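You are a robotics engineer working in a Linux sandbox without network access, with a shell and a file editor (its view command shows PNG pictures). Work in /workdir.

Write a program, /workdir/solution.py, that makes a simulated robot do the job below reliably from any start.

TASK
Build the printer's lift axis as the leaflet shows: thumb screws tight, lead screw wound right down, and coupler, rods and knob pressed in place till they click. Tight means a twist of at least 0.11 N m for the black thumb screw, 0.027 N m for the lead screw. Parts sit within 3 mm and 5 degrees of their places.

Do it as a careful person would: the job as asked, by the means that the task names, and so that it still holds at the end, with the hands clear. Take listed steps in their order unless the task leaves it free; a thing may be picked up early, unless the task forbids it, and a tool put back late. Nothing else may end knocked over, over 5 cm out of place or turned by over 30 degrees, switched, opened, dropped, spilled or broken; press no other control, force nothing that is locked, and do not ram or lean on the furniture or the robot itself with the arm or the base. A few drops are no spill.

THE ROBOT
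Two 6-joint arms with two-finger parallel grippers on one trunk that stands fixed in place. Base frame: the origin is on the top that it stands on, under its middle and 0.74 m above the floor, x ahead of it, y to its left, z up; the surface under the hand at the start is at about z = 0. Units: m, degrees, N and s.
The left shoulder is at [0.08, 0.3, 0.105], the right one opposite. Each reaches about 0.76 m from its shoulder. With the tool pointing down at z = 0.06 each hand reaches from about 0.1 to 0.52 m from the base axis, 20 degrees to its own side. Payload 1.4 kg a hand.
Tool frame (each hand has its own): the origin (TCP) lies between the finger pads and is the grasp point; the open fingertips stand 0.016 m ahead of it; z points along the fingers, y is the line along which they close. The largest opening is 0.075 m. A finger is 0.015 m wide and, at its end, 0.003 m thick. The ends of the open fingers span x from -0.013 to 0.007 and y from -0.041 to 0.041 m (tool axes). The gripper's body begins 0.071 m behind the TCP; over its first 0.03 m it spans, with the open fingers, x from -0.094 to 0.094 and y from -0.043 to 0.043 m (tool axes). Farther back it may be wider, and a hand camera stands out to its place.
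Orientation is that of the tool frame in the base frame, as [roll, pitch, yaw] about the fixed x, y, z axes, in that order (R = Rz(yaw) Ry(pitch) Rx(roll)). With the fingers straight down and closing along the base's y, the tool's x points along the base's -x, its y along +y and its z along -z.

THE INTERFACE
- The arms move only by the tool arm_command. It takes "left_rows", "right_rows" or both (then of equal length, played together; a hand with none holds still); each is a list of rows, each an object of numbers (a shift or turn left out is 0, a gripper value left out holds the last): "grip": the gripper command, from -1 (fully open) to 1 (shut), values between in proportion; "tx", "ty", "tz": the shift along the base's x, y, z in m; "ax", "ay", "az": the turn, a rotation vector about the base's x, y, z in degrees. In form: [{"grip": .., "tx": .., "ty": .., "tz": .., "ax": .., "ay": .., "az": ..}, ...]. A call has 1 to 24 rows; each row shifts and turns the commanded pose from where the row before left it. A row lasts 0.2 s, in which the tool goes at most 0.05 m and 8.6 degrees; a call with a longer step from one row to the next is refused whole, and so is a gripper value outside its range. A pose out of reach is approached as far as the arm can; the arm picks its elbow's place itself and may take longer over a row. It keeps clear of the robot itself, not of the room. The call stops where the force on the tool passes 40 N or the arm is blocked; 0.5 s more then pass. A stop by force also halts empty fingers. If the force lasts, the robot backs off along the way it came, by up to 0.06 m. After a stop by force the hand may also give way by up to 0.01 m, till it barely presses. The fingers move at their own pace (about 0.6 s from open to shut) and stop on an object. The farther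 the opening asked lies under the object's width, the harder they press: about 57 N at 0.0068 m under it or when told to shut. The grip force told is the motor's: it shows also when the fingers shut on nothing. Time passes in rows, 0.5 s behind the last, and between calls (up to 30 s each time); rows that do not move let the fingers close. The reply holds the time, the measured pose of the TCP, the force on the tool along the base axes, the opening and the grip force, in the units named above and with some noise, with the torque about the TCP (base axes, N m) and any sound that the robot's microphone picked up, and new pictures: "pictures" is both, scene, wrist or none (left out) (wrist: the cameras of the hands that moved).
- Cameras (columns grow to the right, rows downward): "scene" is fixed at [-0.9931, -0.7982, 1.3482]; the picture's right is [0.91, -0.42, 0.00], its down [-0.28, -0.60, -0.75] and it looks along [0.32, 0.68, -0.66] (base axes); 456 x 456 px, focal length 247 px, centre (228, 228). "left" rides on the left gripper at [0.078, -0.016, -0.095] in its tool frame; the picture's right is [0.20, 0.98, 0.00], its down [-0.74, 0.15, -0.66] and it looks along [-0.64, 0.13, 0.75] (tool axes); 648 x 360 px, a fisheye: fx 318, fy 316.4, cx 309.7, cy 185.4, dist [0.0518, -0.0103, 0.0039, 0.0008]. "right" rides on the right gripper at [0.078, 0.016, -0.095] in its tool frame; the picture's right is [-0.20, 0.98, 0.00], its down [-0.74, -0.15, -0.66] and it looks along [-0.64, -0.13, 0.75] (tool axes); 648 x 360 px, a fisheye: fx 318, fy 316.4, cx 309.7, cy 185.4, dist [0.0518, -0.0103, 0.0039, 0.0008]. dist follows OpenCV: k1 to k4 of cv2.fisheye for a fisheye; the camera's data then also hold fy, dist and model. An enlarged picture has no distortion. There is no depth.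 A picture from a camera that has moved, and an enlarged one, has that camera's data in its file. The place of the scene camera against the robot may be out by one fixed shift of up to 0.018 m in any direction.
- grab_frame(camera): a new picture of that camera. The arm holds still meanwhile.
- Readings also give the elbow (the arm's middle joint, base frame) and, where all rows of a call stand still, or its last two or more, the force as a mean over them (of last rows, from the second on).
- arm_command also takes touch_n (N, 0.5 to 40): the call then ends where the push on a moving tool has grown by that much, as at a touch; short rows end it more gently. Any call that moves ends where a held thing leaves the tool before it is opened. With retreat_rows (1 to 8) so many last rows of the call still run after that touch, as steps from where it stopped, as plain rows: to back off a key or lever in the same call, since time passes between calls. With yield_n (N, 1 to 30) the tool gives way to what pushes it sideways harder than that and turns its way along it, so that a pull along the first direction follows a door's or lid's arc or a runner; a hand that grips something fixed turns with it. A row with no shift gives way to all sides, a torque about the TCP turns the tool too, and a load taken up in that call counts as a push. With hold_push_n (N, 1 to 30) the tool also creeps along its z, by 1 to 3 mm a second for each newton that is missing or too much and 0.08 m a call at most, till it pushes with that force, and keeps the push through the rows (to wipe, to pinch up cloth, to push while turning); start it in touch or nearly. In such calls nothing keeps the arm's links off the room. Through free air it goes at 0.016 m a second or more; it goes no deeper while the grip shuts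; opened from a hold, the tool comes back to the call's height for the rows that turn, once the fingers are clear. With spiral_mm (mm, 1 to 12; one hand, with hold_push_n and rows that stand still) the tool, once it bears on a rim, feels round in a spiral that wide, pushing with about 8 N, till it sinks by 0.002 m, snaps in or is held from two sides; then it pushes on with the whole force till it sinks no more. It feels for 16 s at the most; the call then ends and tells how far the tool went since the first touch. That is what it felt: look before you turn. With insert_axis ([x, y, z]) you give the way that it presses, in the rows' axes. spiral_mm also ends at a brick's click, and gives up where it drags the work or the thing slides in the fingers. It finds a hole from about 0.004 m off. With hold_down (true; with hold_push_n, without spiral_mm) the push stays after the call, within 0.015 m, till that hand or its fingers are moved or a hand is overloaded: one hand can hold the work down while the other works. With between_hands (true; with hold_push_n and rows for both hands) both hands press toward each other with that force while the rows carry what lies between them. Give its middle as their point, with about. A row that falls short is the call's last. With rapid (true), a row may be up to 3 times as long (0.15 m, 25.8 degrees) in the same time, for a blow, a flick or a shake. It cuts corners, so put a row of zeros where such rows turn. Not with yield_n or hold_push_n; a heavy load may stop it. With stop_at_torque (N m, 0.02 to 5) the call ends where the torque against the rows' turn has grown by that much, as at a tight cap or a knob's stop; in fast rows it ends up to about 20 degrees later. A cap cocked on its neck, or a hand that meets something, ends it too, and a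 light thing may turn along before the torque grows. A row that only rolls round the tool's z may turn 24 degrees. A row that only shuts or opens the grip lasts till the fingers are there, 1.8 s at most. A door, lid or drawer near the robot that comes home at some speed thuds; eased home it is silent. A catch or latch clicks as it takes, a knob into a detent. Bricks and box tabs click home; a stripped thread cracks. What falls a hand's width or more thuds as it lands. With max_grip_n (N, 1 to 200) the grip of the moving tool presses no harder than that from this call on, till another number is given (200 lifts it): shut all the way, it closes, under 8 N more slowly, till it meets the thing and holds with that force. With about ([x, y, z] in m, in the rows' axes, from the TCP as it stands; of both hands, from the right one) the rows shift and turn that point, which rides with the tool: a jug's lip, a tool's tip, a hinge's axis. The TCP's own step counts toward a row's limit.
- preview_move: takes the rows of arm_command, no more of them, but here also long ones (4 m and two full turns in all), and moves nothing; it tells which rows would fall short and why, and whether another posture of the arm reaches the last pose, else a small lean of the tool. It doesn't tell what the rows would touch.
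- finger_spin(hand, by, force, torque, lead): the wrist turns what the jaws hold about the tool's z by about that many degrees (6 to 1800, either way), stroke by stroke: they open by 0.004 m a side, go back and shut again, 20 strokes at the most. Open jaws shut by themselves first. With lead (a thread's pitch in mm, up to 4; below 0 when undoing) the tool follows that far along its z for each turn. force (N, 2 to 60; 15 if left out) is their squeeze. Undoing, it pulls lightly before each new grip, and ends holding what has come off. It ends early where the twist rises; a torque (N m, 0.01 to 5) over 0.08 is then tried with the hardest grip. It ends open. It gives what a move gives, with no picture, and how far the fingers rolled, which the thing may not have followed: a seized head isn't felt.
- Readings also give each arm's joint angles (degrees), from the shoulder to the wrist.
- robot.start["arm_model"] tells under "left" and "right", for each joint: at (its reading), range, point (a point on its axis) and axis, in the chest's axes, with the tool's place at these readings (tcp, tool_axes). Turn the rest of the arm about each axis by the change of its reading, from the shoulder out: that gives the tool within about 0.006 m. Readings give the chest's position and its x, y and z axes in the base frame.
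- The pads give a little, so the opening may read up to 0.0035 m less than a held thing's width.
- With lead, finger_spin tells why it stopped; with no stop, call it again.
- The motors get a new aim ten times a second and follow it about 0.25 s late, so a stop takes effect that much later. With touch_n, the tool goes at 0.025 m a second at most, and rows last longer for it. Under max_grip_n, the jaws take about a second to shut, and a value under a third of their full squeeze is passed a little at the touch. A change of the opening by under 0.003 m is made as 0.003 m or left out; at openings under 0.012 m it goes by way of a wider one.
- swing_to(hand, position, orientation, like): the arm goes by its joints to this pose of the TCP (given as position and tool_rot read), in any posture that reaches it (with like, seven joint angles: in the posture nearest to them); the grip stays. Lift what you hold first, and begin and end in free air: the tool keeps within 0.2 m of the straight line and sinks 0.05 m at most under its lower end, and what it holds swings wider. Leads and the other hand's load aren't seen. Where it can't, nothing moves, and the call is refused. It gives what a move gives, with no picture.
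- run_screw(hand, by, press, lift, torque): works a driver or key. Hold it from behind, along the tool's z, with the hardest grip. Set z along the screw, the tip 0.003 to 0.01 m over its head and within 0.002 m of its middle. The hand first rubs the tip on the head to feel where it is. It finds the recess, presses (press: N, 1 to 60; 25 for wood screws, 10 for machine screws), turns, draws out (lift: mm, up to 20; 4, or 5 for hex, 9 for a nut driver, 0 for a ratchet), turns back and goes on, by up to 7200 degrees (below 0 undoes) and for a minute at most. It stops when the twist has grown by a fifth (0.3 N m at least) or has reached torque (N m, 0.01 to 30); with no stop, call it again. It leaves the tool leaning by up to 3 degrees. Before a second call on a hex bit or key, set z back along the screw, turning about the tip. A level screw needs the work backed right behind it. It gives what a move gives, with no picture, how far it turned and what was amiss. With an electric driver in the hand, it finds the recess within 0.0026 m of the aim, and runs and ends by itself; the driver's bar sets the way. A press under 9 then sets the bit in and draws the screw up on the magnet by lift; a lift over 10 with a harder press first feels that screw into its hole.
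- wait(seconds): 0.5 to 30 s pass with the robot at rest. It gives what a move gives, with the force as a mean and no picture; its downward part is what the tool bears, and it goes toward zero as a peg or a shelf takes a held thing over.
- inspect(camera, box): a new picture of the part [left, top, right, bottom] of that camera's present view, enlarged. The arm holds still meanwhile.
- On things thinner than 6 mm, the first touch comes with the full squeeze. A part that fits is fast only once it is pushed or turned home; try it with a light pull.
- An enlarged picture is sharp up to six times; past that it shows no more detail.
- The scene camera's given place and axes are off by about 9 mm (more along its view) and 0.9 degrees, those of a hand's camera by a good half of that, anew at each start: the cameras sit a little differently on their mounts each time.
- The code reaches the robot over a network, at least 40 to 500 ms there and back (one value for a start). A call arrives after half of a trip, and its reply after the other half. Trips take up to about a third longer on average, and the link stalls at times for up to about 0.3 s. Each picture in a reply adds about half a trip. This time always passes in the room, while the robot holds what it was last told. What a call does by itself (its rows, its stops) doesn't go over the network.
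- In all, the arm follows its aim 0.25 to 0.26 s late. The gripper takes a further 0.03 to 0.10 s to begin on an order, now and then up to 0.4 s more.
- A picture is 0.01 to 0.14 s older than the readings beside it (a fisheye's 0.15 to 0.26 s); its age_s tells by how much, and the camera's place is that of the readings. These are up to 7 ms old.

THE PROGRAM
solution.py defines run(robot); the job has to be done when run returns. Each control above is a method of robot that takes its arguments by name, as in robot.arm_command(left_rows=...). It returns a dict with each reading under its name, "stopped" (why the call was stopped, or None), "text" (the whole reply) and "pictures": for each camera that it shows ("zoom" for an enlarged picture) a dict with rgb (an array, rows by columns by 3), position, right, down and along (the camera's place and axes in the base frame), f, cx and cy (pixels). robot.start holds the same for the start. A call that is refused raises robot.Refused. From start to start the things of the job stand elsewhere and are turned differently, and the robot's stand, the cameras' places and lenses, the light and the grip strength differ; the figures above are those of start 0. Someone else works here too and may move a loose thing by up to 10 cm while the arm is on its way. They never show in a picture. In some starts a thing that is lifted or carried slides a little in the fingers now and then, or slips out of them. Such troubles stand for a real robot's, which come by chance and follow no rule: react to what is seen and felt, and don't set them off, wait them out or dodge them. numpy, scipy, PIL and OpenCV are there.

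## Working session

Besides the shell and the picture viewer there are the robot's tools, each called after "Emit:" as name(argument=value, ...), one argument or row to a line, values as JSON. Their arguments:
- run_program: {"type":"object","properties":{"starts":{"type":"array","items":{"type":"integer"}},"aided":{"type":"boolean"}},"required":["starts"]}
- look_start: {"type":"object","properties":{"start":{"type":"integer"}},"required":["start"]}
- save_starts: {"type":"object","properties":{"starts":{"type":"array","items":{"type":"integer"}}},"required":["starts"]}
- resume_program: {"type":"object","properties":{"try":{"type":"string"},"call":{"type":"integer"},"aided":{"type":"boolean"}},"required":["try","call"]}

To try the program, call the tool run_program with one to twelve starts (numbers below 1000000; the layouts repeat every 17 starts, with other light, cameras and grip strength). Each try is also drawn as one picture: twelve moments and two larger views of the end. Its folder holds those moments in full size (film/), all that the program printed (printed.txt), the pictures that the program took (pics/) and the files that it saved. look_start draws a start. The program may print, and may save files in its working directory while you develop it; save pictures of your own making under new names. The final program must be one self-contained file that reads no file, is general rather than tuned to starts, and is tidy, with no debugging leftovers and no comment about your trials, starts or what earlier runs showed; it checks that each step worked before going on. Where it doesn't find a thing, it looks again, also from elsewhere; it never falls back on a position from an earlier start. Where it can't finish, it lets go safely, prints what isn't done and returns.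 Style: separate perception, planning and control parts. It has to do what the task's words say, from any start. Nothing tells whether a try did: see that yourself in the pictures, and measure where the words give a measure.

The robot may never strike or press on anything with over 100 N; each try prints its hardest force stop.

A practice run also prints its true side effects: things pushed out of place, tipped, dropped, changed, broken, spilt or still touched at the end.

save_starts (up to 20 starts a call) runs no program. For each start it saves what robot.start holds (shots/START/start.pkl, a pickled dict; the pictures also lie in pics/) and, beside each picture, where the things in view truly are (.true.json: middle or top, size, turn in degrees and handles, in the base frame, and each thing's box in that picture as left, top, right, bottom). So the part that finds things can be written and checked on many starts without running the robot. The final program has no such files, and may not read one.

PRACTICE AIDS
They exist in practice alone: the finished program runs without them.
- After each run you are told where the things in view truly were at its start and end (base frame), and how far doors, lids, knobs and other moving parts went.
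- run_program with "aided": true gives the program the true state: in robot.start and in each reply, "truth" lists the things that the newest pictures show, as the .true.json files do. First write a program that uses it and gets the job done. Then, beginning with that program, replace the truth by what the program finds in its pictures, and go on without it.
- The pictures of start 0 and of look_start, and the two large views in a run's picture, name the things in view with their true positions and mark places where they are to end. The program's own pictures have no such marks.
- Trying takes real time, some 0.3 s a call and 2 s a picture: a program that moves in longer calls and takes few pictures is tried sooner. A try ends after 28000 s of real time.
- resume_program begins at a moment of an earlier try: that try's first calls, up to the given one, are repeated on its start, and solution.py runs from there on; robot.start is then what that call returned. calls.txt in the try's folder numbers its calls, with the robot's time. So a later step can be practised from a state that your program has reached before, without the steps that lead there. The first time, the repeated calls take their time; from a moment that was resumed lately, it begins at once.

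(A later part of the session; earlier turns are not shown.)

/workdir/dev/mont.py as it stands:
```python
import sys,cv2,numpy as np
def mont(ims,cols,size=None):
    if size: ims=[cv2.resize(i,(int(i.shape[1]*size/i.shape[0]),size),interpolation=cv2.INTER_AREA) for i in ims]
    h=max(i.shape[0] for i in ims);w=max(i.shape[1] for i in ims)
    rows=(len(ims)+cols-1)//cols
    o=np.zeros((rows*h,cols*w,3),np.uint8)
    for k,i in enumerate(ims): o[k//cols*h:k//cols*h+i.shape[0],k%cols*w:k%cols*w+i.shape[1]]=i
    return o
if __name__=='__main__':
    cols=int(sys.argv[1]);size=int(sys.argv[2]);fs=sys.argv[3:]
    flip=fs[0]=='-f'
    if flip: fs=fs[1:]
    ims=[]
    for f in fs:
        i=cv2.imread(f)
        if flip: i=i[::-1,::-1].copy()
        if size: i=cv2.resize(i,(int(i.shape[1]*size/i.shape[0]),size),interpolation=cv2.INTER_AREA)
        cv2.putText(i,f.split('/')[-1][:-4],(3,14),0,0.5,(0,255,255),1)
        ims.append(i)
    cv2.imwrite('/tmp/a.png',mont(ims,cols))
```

View /tmp/a.png

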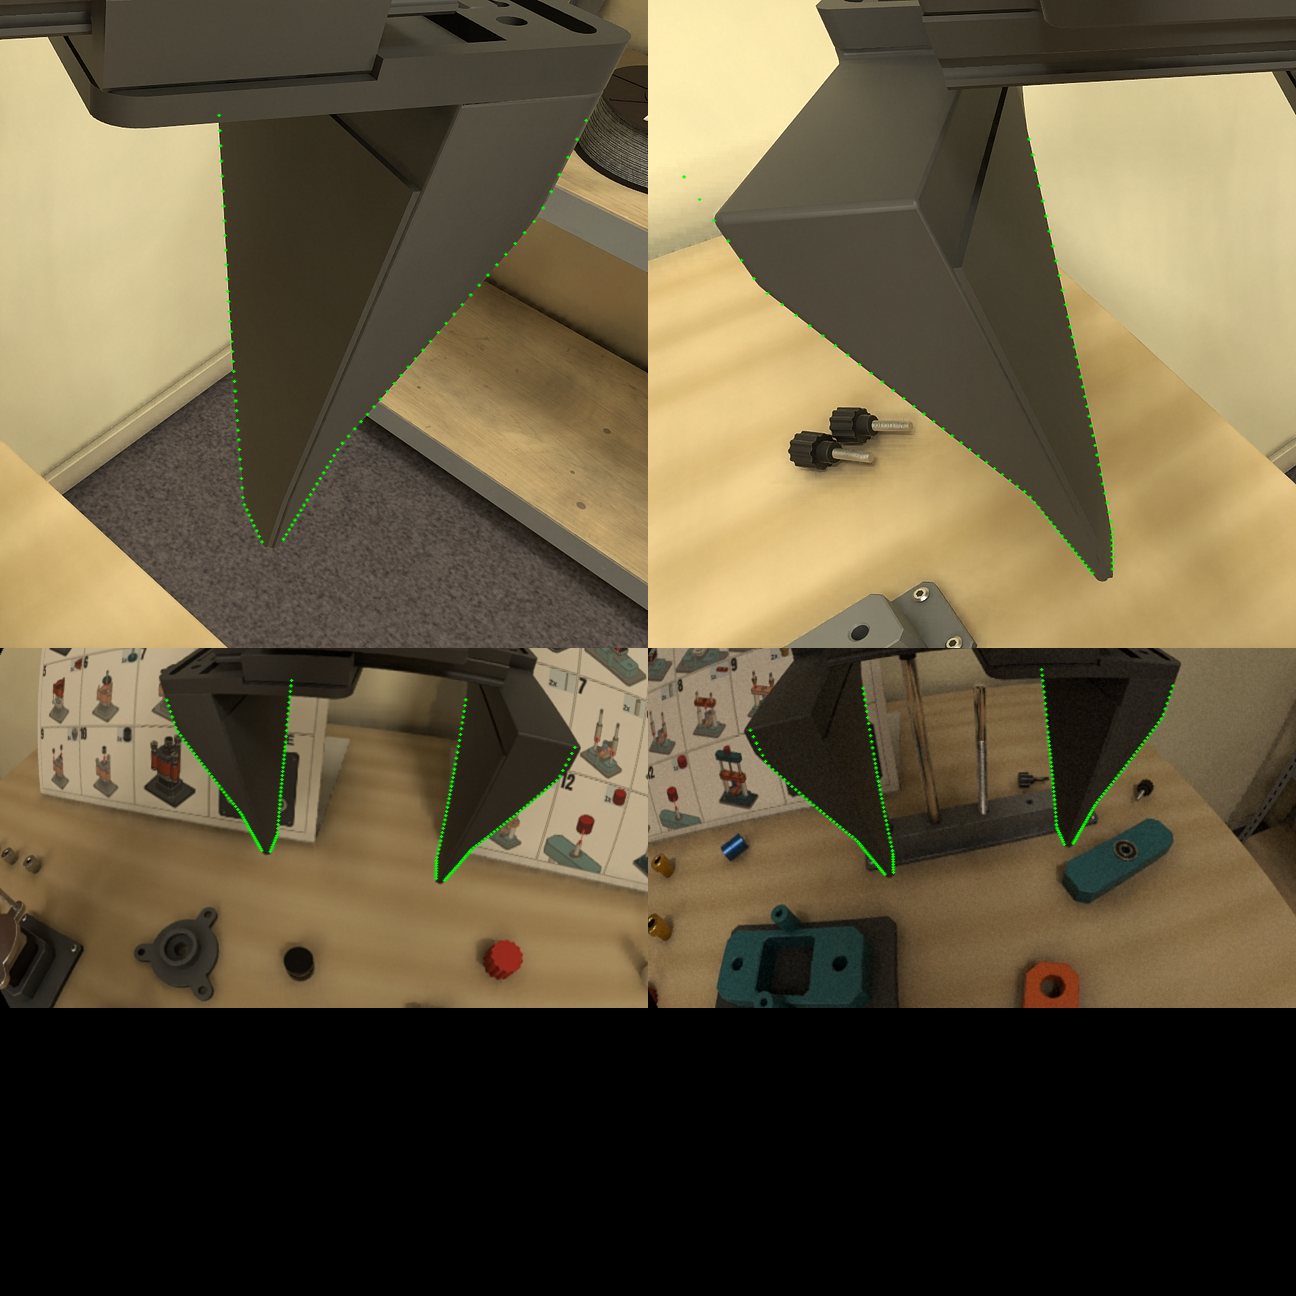

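```bash
cd /workdir; ls -la . dev dev/src runs; wc -l dev/*.py dev/src/*.py
```

```text
.:
total 36
drwxr-xr-x  7 agent agent 4096 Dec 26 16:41 .
drwxr-xr-x 22 root  root  4096 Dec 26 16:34 ..
drwxr-xr-x  4 agent agent 4096 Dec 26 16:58 dev
drwxr-xr-x  2 agent agent 4096 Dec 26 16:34 pics
drwxr-xr-x 12 agent agent 4096 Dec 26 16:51 runs
drwxr-xr-x 19 agent agent 4096 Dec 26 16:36 shots
-rw-r--r--  1 agent agent 1766 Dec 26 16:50 solution.py
drwxr-xr-x  3 agent agent 4096 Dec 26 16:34 start0

dev:
total 1064
drwxr-xr-x 4 agent agent    4096 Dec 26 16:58 .
drwxr-xr-x 7 agent agent    4096 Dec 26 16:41 ..
drwxr-xr-x 2 agent agent    4096 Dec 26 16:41 __pycache__
-rw-r--r-- 1 agent agent    5017 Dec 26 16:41 base0.py
-rw-r--r-- 1 agent agent    2146 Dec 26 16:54 dimfit.py
-rw-r--r-- 1 agent agent    2018 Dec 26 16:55 errfit.py
-rw-r--r-- 1 agent agent    2837 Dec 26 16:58 fingfit.py
-rw-r--r-- 1 agent agent    2301 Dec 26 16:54 footfit.py
-rw-r--r-- 1 agent agent 1030503 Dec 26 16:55 footposes.pkl
-rw-r--r-- 1 agent agent     670 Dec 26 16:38 kin.py
-rw-r--r-- 1 agent agent    1220 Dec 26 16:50 lib.py
-rw-r--r-- 1 agent agent     615 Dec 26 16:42 ml.py
-rw-r--r-- 1 agent agent     886 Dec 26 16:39 mont.py
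drwxr-xr-x 2 agent agent    4096 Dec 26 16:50 src

dev/src:
total 36
drwxr-xr-x 2 agent agent  4096 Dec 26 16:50 .
drwxr-xr-x 4 agent agent  4096 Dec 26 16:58 ..
-rw-r--r-- 1 agent agent  2772 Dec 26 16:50 a_geometry.py
-rw-r--r-- 1 agent agent  4716 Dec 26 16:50 b_shapes.py
-rw-r--r-- 1 agent agent 12575 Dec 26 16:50 d_edges.py

runs:
total 48
drwxr-xr-x 12 agent agent 4096 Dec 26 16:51 .
drwxr-xr-x  7 agent agent 4096 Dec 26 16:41 ..
drwxr-xr-x  3 agent agent 4096 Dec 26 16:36 002_start1
drwxr-xr-x  4 agent agent 4096 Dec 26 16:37 003_start0
drwxr-xr-x  4 agent agent 4096 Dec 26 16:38 004_start0
drwxr-xr-x  4 agent agent 4096 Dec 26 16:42 005_start0
drwxr-xr-x  4 agent agent 4096 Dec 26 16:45 006_start8
drwxr-xr-x  4 agent agent 4096 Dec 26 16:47 007_start8
drwxr-xr-x  4 agent agent 4096 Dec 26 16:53 008_start13
drwxr-xr-x  4 agent agent 4096 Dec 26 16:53 008_start15
drwxr-xr-x  4 agent agent 4096 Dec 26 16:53 008_start3
drwxr-xr-x  4 agent agent 4096 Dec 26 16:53 008_start6
   94 dev/base0.py
   31 dev/dimfit.py
   36 dev/errfit.py
   47 dev/fingfit.py
   38 dev/footfit.py
   14 dev/kin.py
   18 dev/lib.py
   13 dev/ml.py
   20 dev/mont.py
  110 dev/src/a_geometry.py
  103 dev/src/b_shapes.py
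  260 dev/src/d_edges.py
  784 total
```

```bash
cd /workdir/dev; cat base0.py; cat src/a_geometry.py; cat lib.py
```

```text
import numpy as np, cv2, pickle, time
from scipy.spatial.transform import Rotation as Rot
np.set_printoptions(precision=4, suppress=True, linewidth=200)
DOWN = np.diag([-1.0, 1.0, -1.0])
X, Y, Z = np.eye(3)
def unit(v): v=np.asarray(v,float); return v/np.linalg.norm(v)
def rot(axis, deg):
    return cv2.Rodrigues(unit(axis) * np.radians(deg))[0]
def rvec(R): return Rot.from_matrix(R).as_rotvec(degrees=True)
PTS=np.array([[0.06,0,0.064],[0.08,0,0.105],[0.08,0,0.369],[0.02,0,0.614],[0.02,0,0.688],[0.02,0,0.723]])
TCP0=np.array([0.064,0,0.8544])
AX=np.array([Z,Y,Y,Y,X,Z])
LO=np.array([-148,-88,2,-88,-88,-118.]);HI=np.array([173,118,175,88,88,118.])
SIDE={'left':1,'right':-1}
def q_of(h,a):
    q=np.array([a[0],a[1],a[3],a[4],a[5]-90,a[6]],float)
    if h=='left': q[[0,4,5]]*=-1
    return q
def fk(h,q,full=False):
    R=np.eye(3);p=PTS[0]+[0,0.3*SIDE[h],0];P=[];A=[]
    for i in range(6):
        P.append(p);A.append(R@AX[i])
        R=R@rot(AX[i],q[i]);p=p+R@((PTS[i+1] if i<5 else TCP0)-PTS[i])
    return (p,R,np.array(P),np.array(A)) if full else (p,R)
def ik(h,p,R):
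    w=np.asarray(p)-R@(TCP0-PTS[4])-[0.06,0.3*SIDE[h],0]
    a=np.arctan2(w[1],w[0]);M=rot(Z,-np.degrees(a))@R
    pit,q5,q6=Rot.from_matrix(M).as_euler('YXZ');pit%=2*np.pi
    u=np.hypot(w[0],w[1])-0.02-0.074*np.sin(pit);v=w[2]-0.105-0.074*np.cos(pit)
    l1,l2=0.264,np.hypot(0.06,0.245);c=(u*u+v*v-l1*l1-l2*l2)/(2*l1*l2)
    if abs(c)>1: return None
    e=np.arccos(c);q2=np.arctan2(u,v)-np.arctan2(l2*np.sin(e),l1+l2*np.cos(e));q3=e+np.arctan2(0.06,0.245)
    return np.degrees([a,q2,q3,pit-q2-q3,q5,q6])
def margin(h,p,R):
    q=ik(h,p,R)
    return -99 if q is None else min((q-LO).min(),(HI-q).min(),q[2]-25)
CAMP={'left':np.array([0.078,-0.016,-0.095]),'right':np.array([0.078,0.016,-0.095])}
def proj(cam, P):
    d = np.asarray(P) - cam['position']
    v = np.array([d @ cam['right'], d @ cam['down'], d @ cam['along']])
    if 'dist' not in cam: return np.array([cam['cx']+cam['f']*v[0]/v[2],cam['cy']+cam['f']*v[1]/v[2]]).T
    r = np.hypot(v[0], v[1]); th = np.arctan2(r, v[2]); k = cam['dist']
    td = th * (1 + k[0]*th**2 + k[1]*th**4 + k[2]*th**6 + k[3]*th**8)
    return np.array([cam['cx'] + cam['f'] * td * v[0] / r, cam['cy'] + cam['fy'] * td * v[1] / r]).T
class Bot:
    def __init__(s, robot):
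        s.r = robot; s.last = robot.start; s.n = 0; s.log=[]
    def pose(s, h):
        return np.array(s.last[h + '_position']), Rot.from_euler('xyz', s.last[h + '_tool_rot'], degrees=True).as_matrix()
    def q(s,h): return q_of(h,s.last[h+'_joint angles'])
    def upd(s, rep):
        s.last = {**s.last, **rep}
        return rep
    def rows(s,h,rows,**kw):
        while rows:
            rep = s.upd(s.r.arm_command(**{h + '_rows': rows[:24]}, **kw)); rows = rows[24:]
            if rep['stopped']: print('STOP', rep['stopped']); break
        return rep
    def move(s, h, p, R=None, grip=None, step=0.04, astep=8.0, joint=False, **kw):
        p0, R0 = s.pose(h)
        R = R0 if R is None else R
        d = np.asarray(p) - p0
        rv = rvec(R @ R0.T)
        n = max(1, int(np.ceil(max(np.linalg.norm(d) / step, np.linalg.norm(rv) / astep))))
        if joint:
            qa,qb=ik(h,p0,R0),ik(h,p,R)
            while True:
                W=[fk(h,qa+(qb-qa)*t) for t in np.linspace(0,1,n+1)]
                D=[np.r_[b[0]-a[0],rvec(b[1]@a[1].T)] for a,b in zip(W,W[1:])]
                if max(max(np.linalg.norm(x[:3])/step,np.linalg.norm(x[3:])/astep) for x in D)<=1: break
                n+=1
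        else: D=[np.r_[d,rv]/n]*n
        rows=[dict(zip(('tx','ty','tz','ax','ay','az'),map(float,x))) for x in D]
        if grip is not None:
            for r in rows: r['grip'] = grip
        rep=s.rows(h,rows,**kw)
        p1, R1 = s.pose(h)
        print(h, 'to', np.asarray(p), 'err', ((p1 - p) * 1000).round(1), rvec(R1 @ R.T).round(1), 'F', rep[h + '_wrist_force'], 'q', s.q(h).round(1))
        return rep
    def snap(s,h,name='',P=None,rad=0.03):
        if P is None: rep=s.r.grab_frame(camera=h); pic=rep['pictures'][h]; setattr(s,'cam_'+h,pic)
        else:
            cam=getattr(s,'cam_'+h); c=proj(cam,P); k=max(20,rad*cam['f']/np.linalg.norm(P-cam['position']))
            H,W=cam['rgb'].shape[:2]
            rep=s.r.inspect(camera=h,box=[int(max(0,c[0]-k)),int(max(0,c[1]-k)),int(min(W,c[0]+k)),int(min(H,c[1]+k))]); pic=rep['pictures']['zoom']
        s.log.append(dict(name=name,h=h,pic=pic,state={k:v for k,v in s.last.items() if k not in('pictures','arm_model','text')},truth=rep.get('truth')))
        return pic
    def dump(s): pickle.dump(s.log,open('log.pkl','wb'))
def look_pose(h,T,dist,az,el,up=14,zmin=0.11):
    """camera at dist from T, looking along azimuth az, el below horizon; T appears 'up' deg beyond fingers"""
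    best=None
    R=rot(Z,az-11.5*SIDE[h])@rot(Y,el-up-49)@DOWN
    d=np.array([np.cos(np.radians(az))*np.cos(np.radians(el)),np.sin(np.radians(az))*np.cos(np.radians(el)),-np.sin(np.radians(el))])
    return np.asarray(T)-d*dist-R@CAMP[h],R
"""Builds the printer's lift axis with two arms, guided by the wrist cameras.

Parts of the program: geometry, models of the parts and the robot, perception,
planning, control, and the steps of the leaflet. Lengths are in m, angles in degrees.
"""
import itertools

import cv2
import numpy as np
from scipy.spatial.transform import Rotation

# ======================================================================================
# Geometry
# ======================================================================================

MM = 0.001
X, Y, Z = np.eye(3)


def unit(v):
    v = np.asarray(v, float)
    return v / np.maximum(np.linalg.norm(v, axis=-1, keepdims=True), 1e-12)


def norm(v):
    return float(np.linalg.norm(v))


def wrap(angle, period=360.0):
    return (angle + period / 2) % period - period / 2


def heading(v):
    return float(np.degrees(np.arctan2(v[1], v[0])))


def angle_between(a, b):
    return float(np.degrees(np.arccos(np.clip(unit(a) @ unit(b), -1, 1))))


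def frame(rotation=None, origin=None):
    T = np.eye(4)
    if rotation is not None:
        T[:3, :3] = rotation
    if origin is not None:
        T[:3, 3] = origin
    return T


def shift(x=0.0, y=0.0, z=0.0):
    return frame(origin=(x, y, z))


def turn(axis, angle):
    return frame(cv2.Rodrigues(unit(axis) * np.radians(angle))[0])


def inverse(T):
    return frame(T[:3, :3].T, -T[:3, :3].T @ T[:3, 3])


def apply(T, points):
    return np.asarray(points, float) @ T[:3, :3].T + T[:3, 3]


def from_twist(d):
    """A frame from a shift and a rotation vector in radians."""
    return frame(cv2.Rodrigues(np.asarray(d[3:6], float))[0], d[:3])


def to_twist(T):
    R = T[:3, :3]
    w = np.array([R[2, 1] - R[1, 2], R[0, 2] - R[2, 0], R[1, 0] - R[0, 1]]) / 2
    cos = (R[0, 0] + R[1, 1] + R[2, 2] - 1) / 2
    if cos < -0.9:
        w = Rotation.from_matrix(R).as_rotvec()
    else:
        sin = np.sqrt(w @ w)
        w = w * (np.arctan2(sin, cos) / sin if sin > 1e-9 else 1.0)
    return np.concatenate([T[:3, 3], w])


def skew(v):
    return np.array([[0, -v[2], v[1]], [v[2], 0, -v[0]], [-v[1], v[0], 0.0]])


def adjoint(T):
    """Carries a twist from the axes of T into those of its parent."""
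    A = np.zeros((6, 6))
    A[:3, :3] = A[3:, 3:] = T[:3, :3]
    A[:3, 3:] = skew(T[:3, 3]) @ T[:3, :3]
    return A


def spread(shifts, turns):
    """Covariance of a twist from its standard deviations in mm and degrees."""
    return np.diag(np.concatenate([np.broadcast_to(shifts, 3) * MM,
                                   np.radians(np.broadcast_to(turns, 3))]) ** 2)


def on_table(x, y, yaw=0.0, z=0.0):
    return shift(x, y, z) @ turn(Z, yaw)


def yaw_of(T):
    return heading(T[:3, 0])


def lean_of(T):
    return angle_between(T[:3, 2], Z)
import glob as _g, os as _o, pickle, time, json, sys
for _f in sorted(_g.glob('/workdir/dev/src/*.py')):
    exec(compile(open(_f).read(), _f, 'exec'))
np.set_printoptions(precision=4, suppress=True, linewidth=200)
from mont import mont
def load(n): return pickle.load(open(_g.glob('/workdir/runs/%s*/log.pkl'%n)[0],'rb'))
def cam_pose(p): return frame(Rotation.from_matrix(np.array([p['right'],p['down'],p['along']]).T).as_matrix(),p['position'])
def tool_pose(s,h): return frame(Rotation.from_euler('xyz',s[h+'_tool_rot'],degrees=True).as_matrix(),s[h+'_position'])
def tint0(rgb):
    t=tones_of(cv2.blur(rgb,(5,5)))[::4,::4].reshape(-1,3)
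    m=(t[:,0]>0.05)&(t[:,0]<0.45)&(t[:,1]<-0.25)&(t[:,1]>-0.8)&(t[:,2]>3.8)
    return np.median(t[m,:2],0) if m.sum()>50 else np.array([0.22,-0.45])
def draw(img,view,outline,T,col=(0,255,0),k=1):
    for p in view.project(apply(T,outline.points)):
        if np.abs(p).max()<5000: cv2.circle(img,(int(round(((p[0]+.5)*k-.5)*8)),int(round(((p[1]+.5)*k-.5)*8))),8,col,-1,cv2.LINE_AA,3)
    return img
def show(ims,cols,size=None,flip=True,name='/tmp/a.png'):
    cv2.imwrite(name,mont([np.ascontiguousarray(i[::-1,::-1,::-1] if flip else i[...,::-1]) for i in ims],cols,size))
```

```bash
cd /workdir/dev; cat src/b_shapes.py src/d_edges.py
```

```text
# ======================================================================================
# Models of the parts
# ======================================================================================

class Solid:
    """A convex upright prism or cylinder; its sizes are given in mm."""

    def __init__(self, outline, z0, z1, colour, holes=(), bevel=0.4, edges=True):
        self.circle = np.array(outline, float) * MM if np.ndim(outline) == 1 else None
        self.outline = self.polygon(outline)
        self.holes = [(self.polygon(h), np.ndim(h) == 1) for h in holes]
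        self.z0, self.z1, self.bevel = z0 * MM, z1 * MM, bevel * MM
        self.colour, self.has_edges = colour, edges
        sides = np.roll(self.outline, -1, 0) - self.outline
        self.outward = unit(np.c_[sides[:, 1], -sides[:, 0], np.zeros(len(sides))])
        self.normals = np.vstack([self.outward, Z, -Z])
        self.offsets = np.r_[(self.outward[:, :2] * self.outline).sum(1), self.z1, -self.z0]

    @staticmethod
    def polygon(outline):
        if np.ndim(outline) == 2:
            return np.array(outline, float) * MM
        a = np.linspace(0, 2 * np.pi, 28, endpoint=False)
        return (np.array(outline[:2]) + outline[2] * np.c_[np.cos(a), np.sin(a)]) * MM

    def cast(self, eye, rays):
        """Distance along each ray to the solid (inf for a miss) and the face that is hit."""
        return cast_convex(self.normals, self.offsets, eye, rays)

    def in_hole(self, points):
        inside = np.zeros(len(points), bool)
        for hole, _ in self.holes:
            sides = np.roll(hole, -1, 0) - hole
            d = points[:, None, :2] - hole
            inside |= (sides[:, 0] * d[..., 1] - sides[:, 1] * d[..., 0] > 0).all(1)
        return inside

    def edges(self, eye, spacing):
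        """Points and tangents on the edges that face the eye."""
        found = []
        top, bottom, cut = eye[2] > self.z1, eye[2] < self.z0, self.bevel / 2
        for z, seen in ((self.z1 - cut, top), (self.z0 + cut, bottom)):
            if self.circle is not None:
                p, t = along_circle(self.circle[:2], self.circle[2] - cut, z, spacing)
            else:
                p, t = along_polygon(self.outline, z, spacing)
                p -= cut * np.cross(t, Z)
            keep = seen | ((np.cross(t, Z) * (eye - p)).sum(1) > 0)
            found.append((p[keep], t[keep]))
        if self.circle is not None:
            to_eye = eye[:2] - self.circle[:2]
            half = np.arccos(min(1.0, self.circle[2] / max(norm(to_eye), 1e-6)))
            a = np.arctan2(to_eye[1], to_eye[0]) + np.array([-half, half])
            corners = self.circle[:2] + self.circle[2] * np.c_[np.cos(a), np.sin(a)]
        else:
            facing = self.outward @ eye > self.offsets[:-2]
            corners = self.outline[facing != np.roll(facing, 1)]
        found += [along_line(np.r_[c, self.z0], np.r_[c, self.z1], spacing) for c in corners]
        for hole, is_round in self.holes if top else ():
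            if is_round:
                centre = hole.mean(0)
                found.append(along_circle(centre, norm(hole[0] - centre), self.z1 - cut, spacing))
            else:
                found.append(along_polygon(hole, self.z1 - cut, spacing))
        return np.vstack([f[0] for f in found]), np.vstack([f[1] for f in found])


def cast_convex(normals, offsets, eye, rays):
    slope = rays @ normals.T
    t = (offsets - normals @ eye) / np.where(np.abs(slope) < 1e-9, 1e-9, slope)
    entering = np.where(slope < 0, t, -np.inf)
    enter, leave = entering.max(1), np.where(slope >= 0, t, np.inf).min(1)
    return np.where((enter < leave) & (enter > 0), enter, np.inf), entering.argmax(1)


def along_line(a, b, spacing):
    n = max(1, int(round(norm(b - a) / spacing)))
    return a + np.outer((np.arange(n) + 0.5) / n, b - a), np.tile(unit(b - a), (n, 1))


def along_polygon(corners, z, spacing):
    lines = [along_line(np.r_[a, z], np.r_[b, z], spacing)
             for a, b in zip(corners, np.roll(corners, -1, 0))]
    return np.vstack([line[0] for line in lines]), np.vstack([line[1] for line in lines])


def along_circle(centre, radius, z, spacing):
    n = max(16, int(2 * np.pi * radius / spacing))
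    a = (np.arange(n) + 0.5) * 2 * np.pi / n
    points = np.c_[centre[0] + radius * np.cos(a), centre[1] + radius * np.sin(a), np.full(n, z)]
    return points, np.c_[-np.sin(a), np.cos(a), np.zeros(n)]


def octagon(length, width, corner):
    a, b, c = length / 2, width / 2, corner
    return [(a, c - b), (a, b - c), (a - c, b), (c - a, b),
            (-a, b - c), (-a, c - b), (c - a, -b), (a - c, -b)]


def disc(diameter, x=0.0, y=0.0):
    return (x, y, diameter / 2)


# ======================================================================================
# Perception
# ======================================================================================

class View:
    """A picture with its lens; points are given in the camera's own axes."""

    def __init__(self, picture, table_tint):
        self.rgb = np.ascontiguousarray(picture['rgb'])
        self.height, self.width = self.rgb.shape[:2]
        self.focal = np.array([picture['f'], picture.get('fy', picture['f'])], float)
        self.centre = np.array([picture['cx'], picture['cy']], float) - 0.5
        self.dist = picture.get('dist') if picture.get('model') == 'fisheye' else None
        self.table_tint = table_tint
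        self.smooth = cv2.GaussianBlur(self.rgb.astype(np.float32), (0, 0), 0.8)

    def bend(self, angle):
        k, a2 = self.dist, angle * angle
        return angle * (1 + a2 * (k[0] + a2 * (k[1] + a2 * (k[2] + a2 * k[3]))))

    def project(self, points):
        points = np.asarray(points, float)
        if self.dist is None:
            return self.centre + self.focal * points[..., :2] / np.maximum(points[..., 2:], 1e-4)
        r = np.maximum(np.linalg.norm(points[..., :2], axis=-1, keepdims=True), 1e-9)
        return self.centre + self.focal * points[..., :2] / r * self.bend(np.arctan2(r, points[..., 2:]))

    def rays(self, pixels):
        xy = (np.asarray(pixels, float) - self.centre) / self.focal
        if self.dist is None:
            return unit(np.concatenate([xy, np.ones_like(xy[..., :1])], -1))
        r = np.maximum(np.linalg.norm(xy, axis=-1, keepdims=True), 1e-9)
        angle = r.copy()
        for _ in range(6):
            angle = angle * r / self.bend(angle)
        return np.concatenate([xy / r * np.sin(angle), np.cos(angle)], -1)

    def holds(self, pixels, border=3):
        return ((pixels >= border) & (pixels < np.array([self.width, self.height]) - 1 - border)).all(-1)

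    def sample(self, pixels):
        pixels = pixels.astype(np.float32)
        return cv2.remap(self.smooth, pixels[..., 0], pixels[..., 1], cv2.INTER_LINEAR,
                         borderMode=cv2.BORDER_REPLICATE)

    def tones(self, rgb):
        """Redness and blueness against the table's wood, and the logarithm of brightness."""
        return tones_of(rgb) - np.r_[self.table_tint, 0.0]


def tones_of(rgb):
    log = np.log(np.asarray(rgb, np.float32) + 4)
    return np.stack([log[..., 0] - log[..., 1], log[..., 2] - log[..., 1], log.mean(-1)], -1)


def step(value, width):
    return 0.5 + 0.5 * np.tanh(value / width)


def likeness(colour, tones):
    """How well the tones suit a material, from 0 to 1."""
    red, blue = tones[..., 0], tones[..., 1]
    if colour == 'teal':
        return step(-0.42 - red, 0.12) * step(0.72 - blue, 0.1)
    if colour in ('orange', 'red'):
        return step(red - 0.36, 0.12)
    if colour == 'blue':
        return step(blue - 0.62, 0.15)
    if colour == 'gold':
        return step(-0.25 - blue, 0.12) * step(0.4 - red, 0.1)
    if colour in ('dark', 'white', 'alloy'):
        return step(red + 0.42, 0.1) * step(0.25 - red, 0.1) * step(blue + 0.2, 0.1) * step(0.7 - blue, 0.1)
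    return np.ones(red.shape, np.float32)


VIVID = ('teal', 'orange', 'red', 'blue', 'gold')


class Outline:
    """Samples on a model's visible edges, with the material on either side of each."""

    def __init__(self, points, tangents, before, after, weight):
        self.points, self.tangents, self.weight = points, tangents, weight
        self.before, self.after = before, after

    def select(self, keep):
        return Outline(self.points[keep], self.tangents[keep], self.before[keep],
                       self.after[keep], self.weight[keep])


def trace(bodies, rays):
    """Distance, material and face normal that each ray from the camera meets first."""
    depth, normal = np.full(len(rays), np.inf), np.zeros((len(rays), 3))
    material = np.full(len(rays), '', dtype='U8')
    for solids, T in bodies:
        eye, local = inverse(T)[:3, 3], rays @ T[:3, :3]
        for solid in solids:
            t, face = solid.cast(eye, local)
            near = t < depth
            if near.any():
                depth[near], material[near] = t[near], solid.colour
                normal[near] = solid.normals[face[near]] @ T[:3, :3].T
                if solid.holes:
                    on_top = np.flatnonzero(near & (face == len(solid.normals) - 2))
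                    material[on_top[solid.in_hole(eye + t[on_top, None] * local[on_top])]] = 'hole'
    return depth, material, normal


def visible_outline(solids, T, spacing, others=(), screens=()):
    """The edges of a part at T. Others are known bodies; nothing in front of screens counts."""
    eye = inverse(T)[:3, 3]
    points, tangents = [], []
    for solid in solids:
        if solid.has_edges:
            p, t = solid.edges(eye, spacing)
            distance = np.linalg.norm(p - eye, axis=1)
            seen = np.ones(len(p), bool)
            for other in solids:
                if other is not solid:
                    seen &= other.cast(eye, unit(p - eye))[0] > distance - 0.9 * MM
            points.append(p[seen])
            tangents.append(t[seen])
    points, tangents = np.vstack(points), np.vstack(tangents)
    P = apply(T, points)
    distance = np.linalg.norm(P, axis=1)
    across = unit(np.cross(P, tangents @ T[:3, :3].T)) * 0.7 * MM
    seen = np.ones(len(P), bool)
    for side in (-1, 1):
        rays = unit(P + side * across)
        seen &= trace(others, rays)[0] > distance - 3 * MM
        seen &= trace(screens, unit(P + 2 * side * across))[0] > distance + 4 * MM
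    _, before, n0 = trace([(solids, T), *others], unit(P - across))
    _, after, n1 = trace([(solids, T), *others], unit(P + across))
    crease = before == after
    seen &= ~(crease & (((n0 * n1).sum(1) > 0.8) | (before == '') | (before == 'hole')))
    weight = np.where(crease, 0.35, np.where((before == 'hole') | (after == 'hole'), 0.5, 1.0))
    return Outline(points, tangents, before, after, weight).select(seen)


def edge_scores(view, outline, pixels, normals, reach):
    """For each sample, how much each place along its normal looks like its edge."""
    pitch = max(1.0, reach / 24)
    offsets = np.arange(-int(reach / pitch) - 3, int(reach / pitch) + 4) * pitch
    lines = pixels[:, None] + offsets[:, None] * normals[:, None]
    along = normals[:, None, ::-1] * [-2.0, 2.0]
    rgb = (view.sample(lines) + view.sample(lines + along) + view.sample(lines - along)) / 3
    log = np.log(rgb + 25)
    slope = np.sqrt(((log[:, 4:-2] - log[:, 2:-4]) ** 2).mean(-1))
    tones = view.tones(rgb)
    before, after = tones[:, :-6], tones[:, 6:]
    gate = np.ones(slope.shape, np.float32)
    for own, other, inner, outer in ((outline.before, outline.after, before, after),
                                     (outline.after, outline.before, after, before)):
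        for colour in set(own) - {'', 'hole'}:
            rows = own == colour
            gate[rows] *= 0.04 + 0.96 * likeness(colour, inner[rows])
            rows = rows & (other != colour) & (other != 'hole')
            contrast = inner[rows] - outer[rows]
            if colour in VIVID:
                gate[rows] *= 1 - 0.9 * likeness(colour, outer[rows])
            elif colour == 'dark':
                plain = ~np.isin(other[rows], VIVID)[:, None]
                gate[rows] *= np.where(plain, 0.03 + 0.97 * step(-0.1 - contrast[..., 2], 0.1), 1)
            elif colour in ('white', 'alloy'):
                bare = (other[rows] == '')[:, None]
                gate[rows] *= np.where(bare, 0.25 + 0.75 * step(contrast[..., 1] - 0.03, 0.04), 1)
    peak = np.zeros(slope.shape, bool)
    peak[:, 1:-1] = (slope[:, 1:-1] >= slope[:, :-2]) & (slope[:, 1:-1] > slope[:, 2:])
    bend = np.ones_like(slope)
    bend[:, 1:-1] = np.maximum(2 * slope[:, 1:-1] - slope[:, :-2] - slope[:, 2:], 1e-6)
    places = np.tile(offsets[3:-3], (len(slope), 1))
    places[:, 1:-1] += pitch * np.clip((slope[:, 2:] - slope[:, :-2]) / (2 * bend[:, 1:-1]), -0.5, 0.5)
    score = peak * gate * slope ** 2 / (slope ** 2 + 0.06 ** 2) * np.minimum(1, 0.5 + 2 * slope)
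    return places, score * view.holds(lines[:, 3:-3], 1), pitch


def edge_motion(view, outline, T):
    """Pixels and normals of the samples, and how a twist of the part moves them along these."""
    P = apply(T, outline.points)
    pixels = view.project(P)
    gradient = np.stack([(view.project(P + 1e-5 * e) - pixels) / 1e-5 for e in np.eye(3)], -1)
    across = unit(np.cross(P, outline.tangents @ T[:3, :3].T))
    direction = np.einsum('nij,nj->ni', gradient, outline.tangents @ T[:3, :3].T)
    normals = unit(direction[:, ::-1] * [-1, 1])
    normals *= np.sign(np.einsum('ni,nij,nj->n', normals, gradient, across))[:, None]
    g = np.einsum('ni,nij->nj', normals, gradient) @ T[:3, :3]
    usable = view.holds(pixels) & (P[:, 2] > 0.02) & (np.linalg.norm(direction, axis=1) * P[:, 2] > 0.15 * view.focal[0])
    return pixels, normals, np.c_[g, np.cross(outline.points, g)], usable


class Fit:
    """A part's pose in the camera, the information on its twist, and the share of edges found."""

    def __init__(self, pose, information, support, samples):
        self.pose, self.information, self.support, self.samples = pose, information, support, samples


def fit_edges(view, outline_at, guess, covariance, search=True):
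    """Moves a model from its guessed pose until its edges lie on those of the picture."""
    T, rng = guess, np.random.default_rng(0)
    prior = np.linalg.inv(covariance)
    failed = Fit(guess, np.zeros((6, 6)), 0.0, 0)
    reach = None
    for _ in range(6):
        outline = outline_at(T)
        pixels, normals, J, usable = edge_motion(view, outline, T)
        if usable.sum() < 12:
            return failed
        outline, pixels, normals, J = outline.select(usable), pixels[usable], normals[usable], J[usable]
        scale = view.focal[0] / norm(apply(T, outline.points.mean(0)))
        fine = max(0.6, 0.2 * MM * scale)
        first = reach is None
        if first:
            reach = float(np.clip(2.5 * np.sqrt(((J @ covariance) * J).sum(1)).mean(), 5 * fine, 150))
        last = not first and reach <= 5 * fine
        places, score, pitch = edge_scores(view, outline, pixels, normals, reach)
        offset = to_twist(inverse(guess) @ T)
        blur = max(fine, reach / 10)
        starts = [np.zeros(6)]
        if search and first:
            starts += best_twists(places, score, pitch, outline.weight, J, covariance, blur, rng)
        results = [settle(places, score, outline.weight, J, prior, offset, d,
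                          (2 * blur, blur, blur, max(fine, blur / 2)), fine) for d in starts]
        d, _, information, support = max(results, key=lambda r: r[1])
        T = T @ from_twist(d)
        if last:
            break
        reach = max(5 * fine, reach / 3)
    return Fit(T, information, support, len(J))


def best_twists(places, score, pitch, weight, J, covariance, blur, rng):
    """The most promising of many random twists."""
    width = 2 * int(1.2 * blur / pitch) + 1
    field = cv2.blur(cv2.dilate(score.astype(np.float32), np.ones((1, width))), (width, 1))
    field[:, [0, -1]] = 0
    rows = np.arange(len(J))[::max(1, len(J) // 150)]
    draws = rng.standard_normal((3000, 6))
    twists = draws @ np.linalg.cholesky(covariance).T
    columns = np.clip(np.rint(twists @ J[rows].T / pitch).astype(int) + score.shape[1] // 2, 0, score.shape[1] - 1)
    merit = field[rows, columns] @ weight[rows] / weight[rows].sum() - 0.002 * (draws ** 2).sum(1)
    return list(twists[np.argsort(-merit)[:8]])


def settle(places, score, weight, J, prior, offset, d, widths, fine):
    """Alternates between choosing an edge for each sample and solving for the twist."""
    rows = np.arange(len(J))
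    share = min(1.0, 14 / weight.sum())
    for width in (*widths, widths[-1]):
        pull = score * np.exp(-0.5 * ((places - (J @ d)[:, None]) / width) ** 2)
        best = pull.argmax(1)
        strength = pull[rows, best]
        w = weight * strength / (strength + 0.15) * share / (0.6 * fine) ** 2
        information = J.T @ (J * w[:, None])
        d = np.linalg.solve(information + prior, J.T @ (w * places[rows, best]) - prior @ offset)
    merit = strength @ weight / weight.sum() - 0.002 * (d + offset) @ prior @ (d + offset)
    hit = (score * (np.abs(places - (J @ d)[:, None]) < 2 * fine)).max(1) > 0.12
    return d, merit, information, float(hit @ weight / weight.sum())
```

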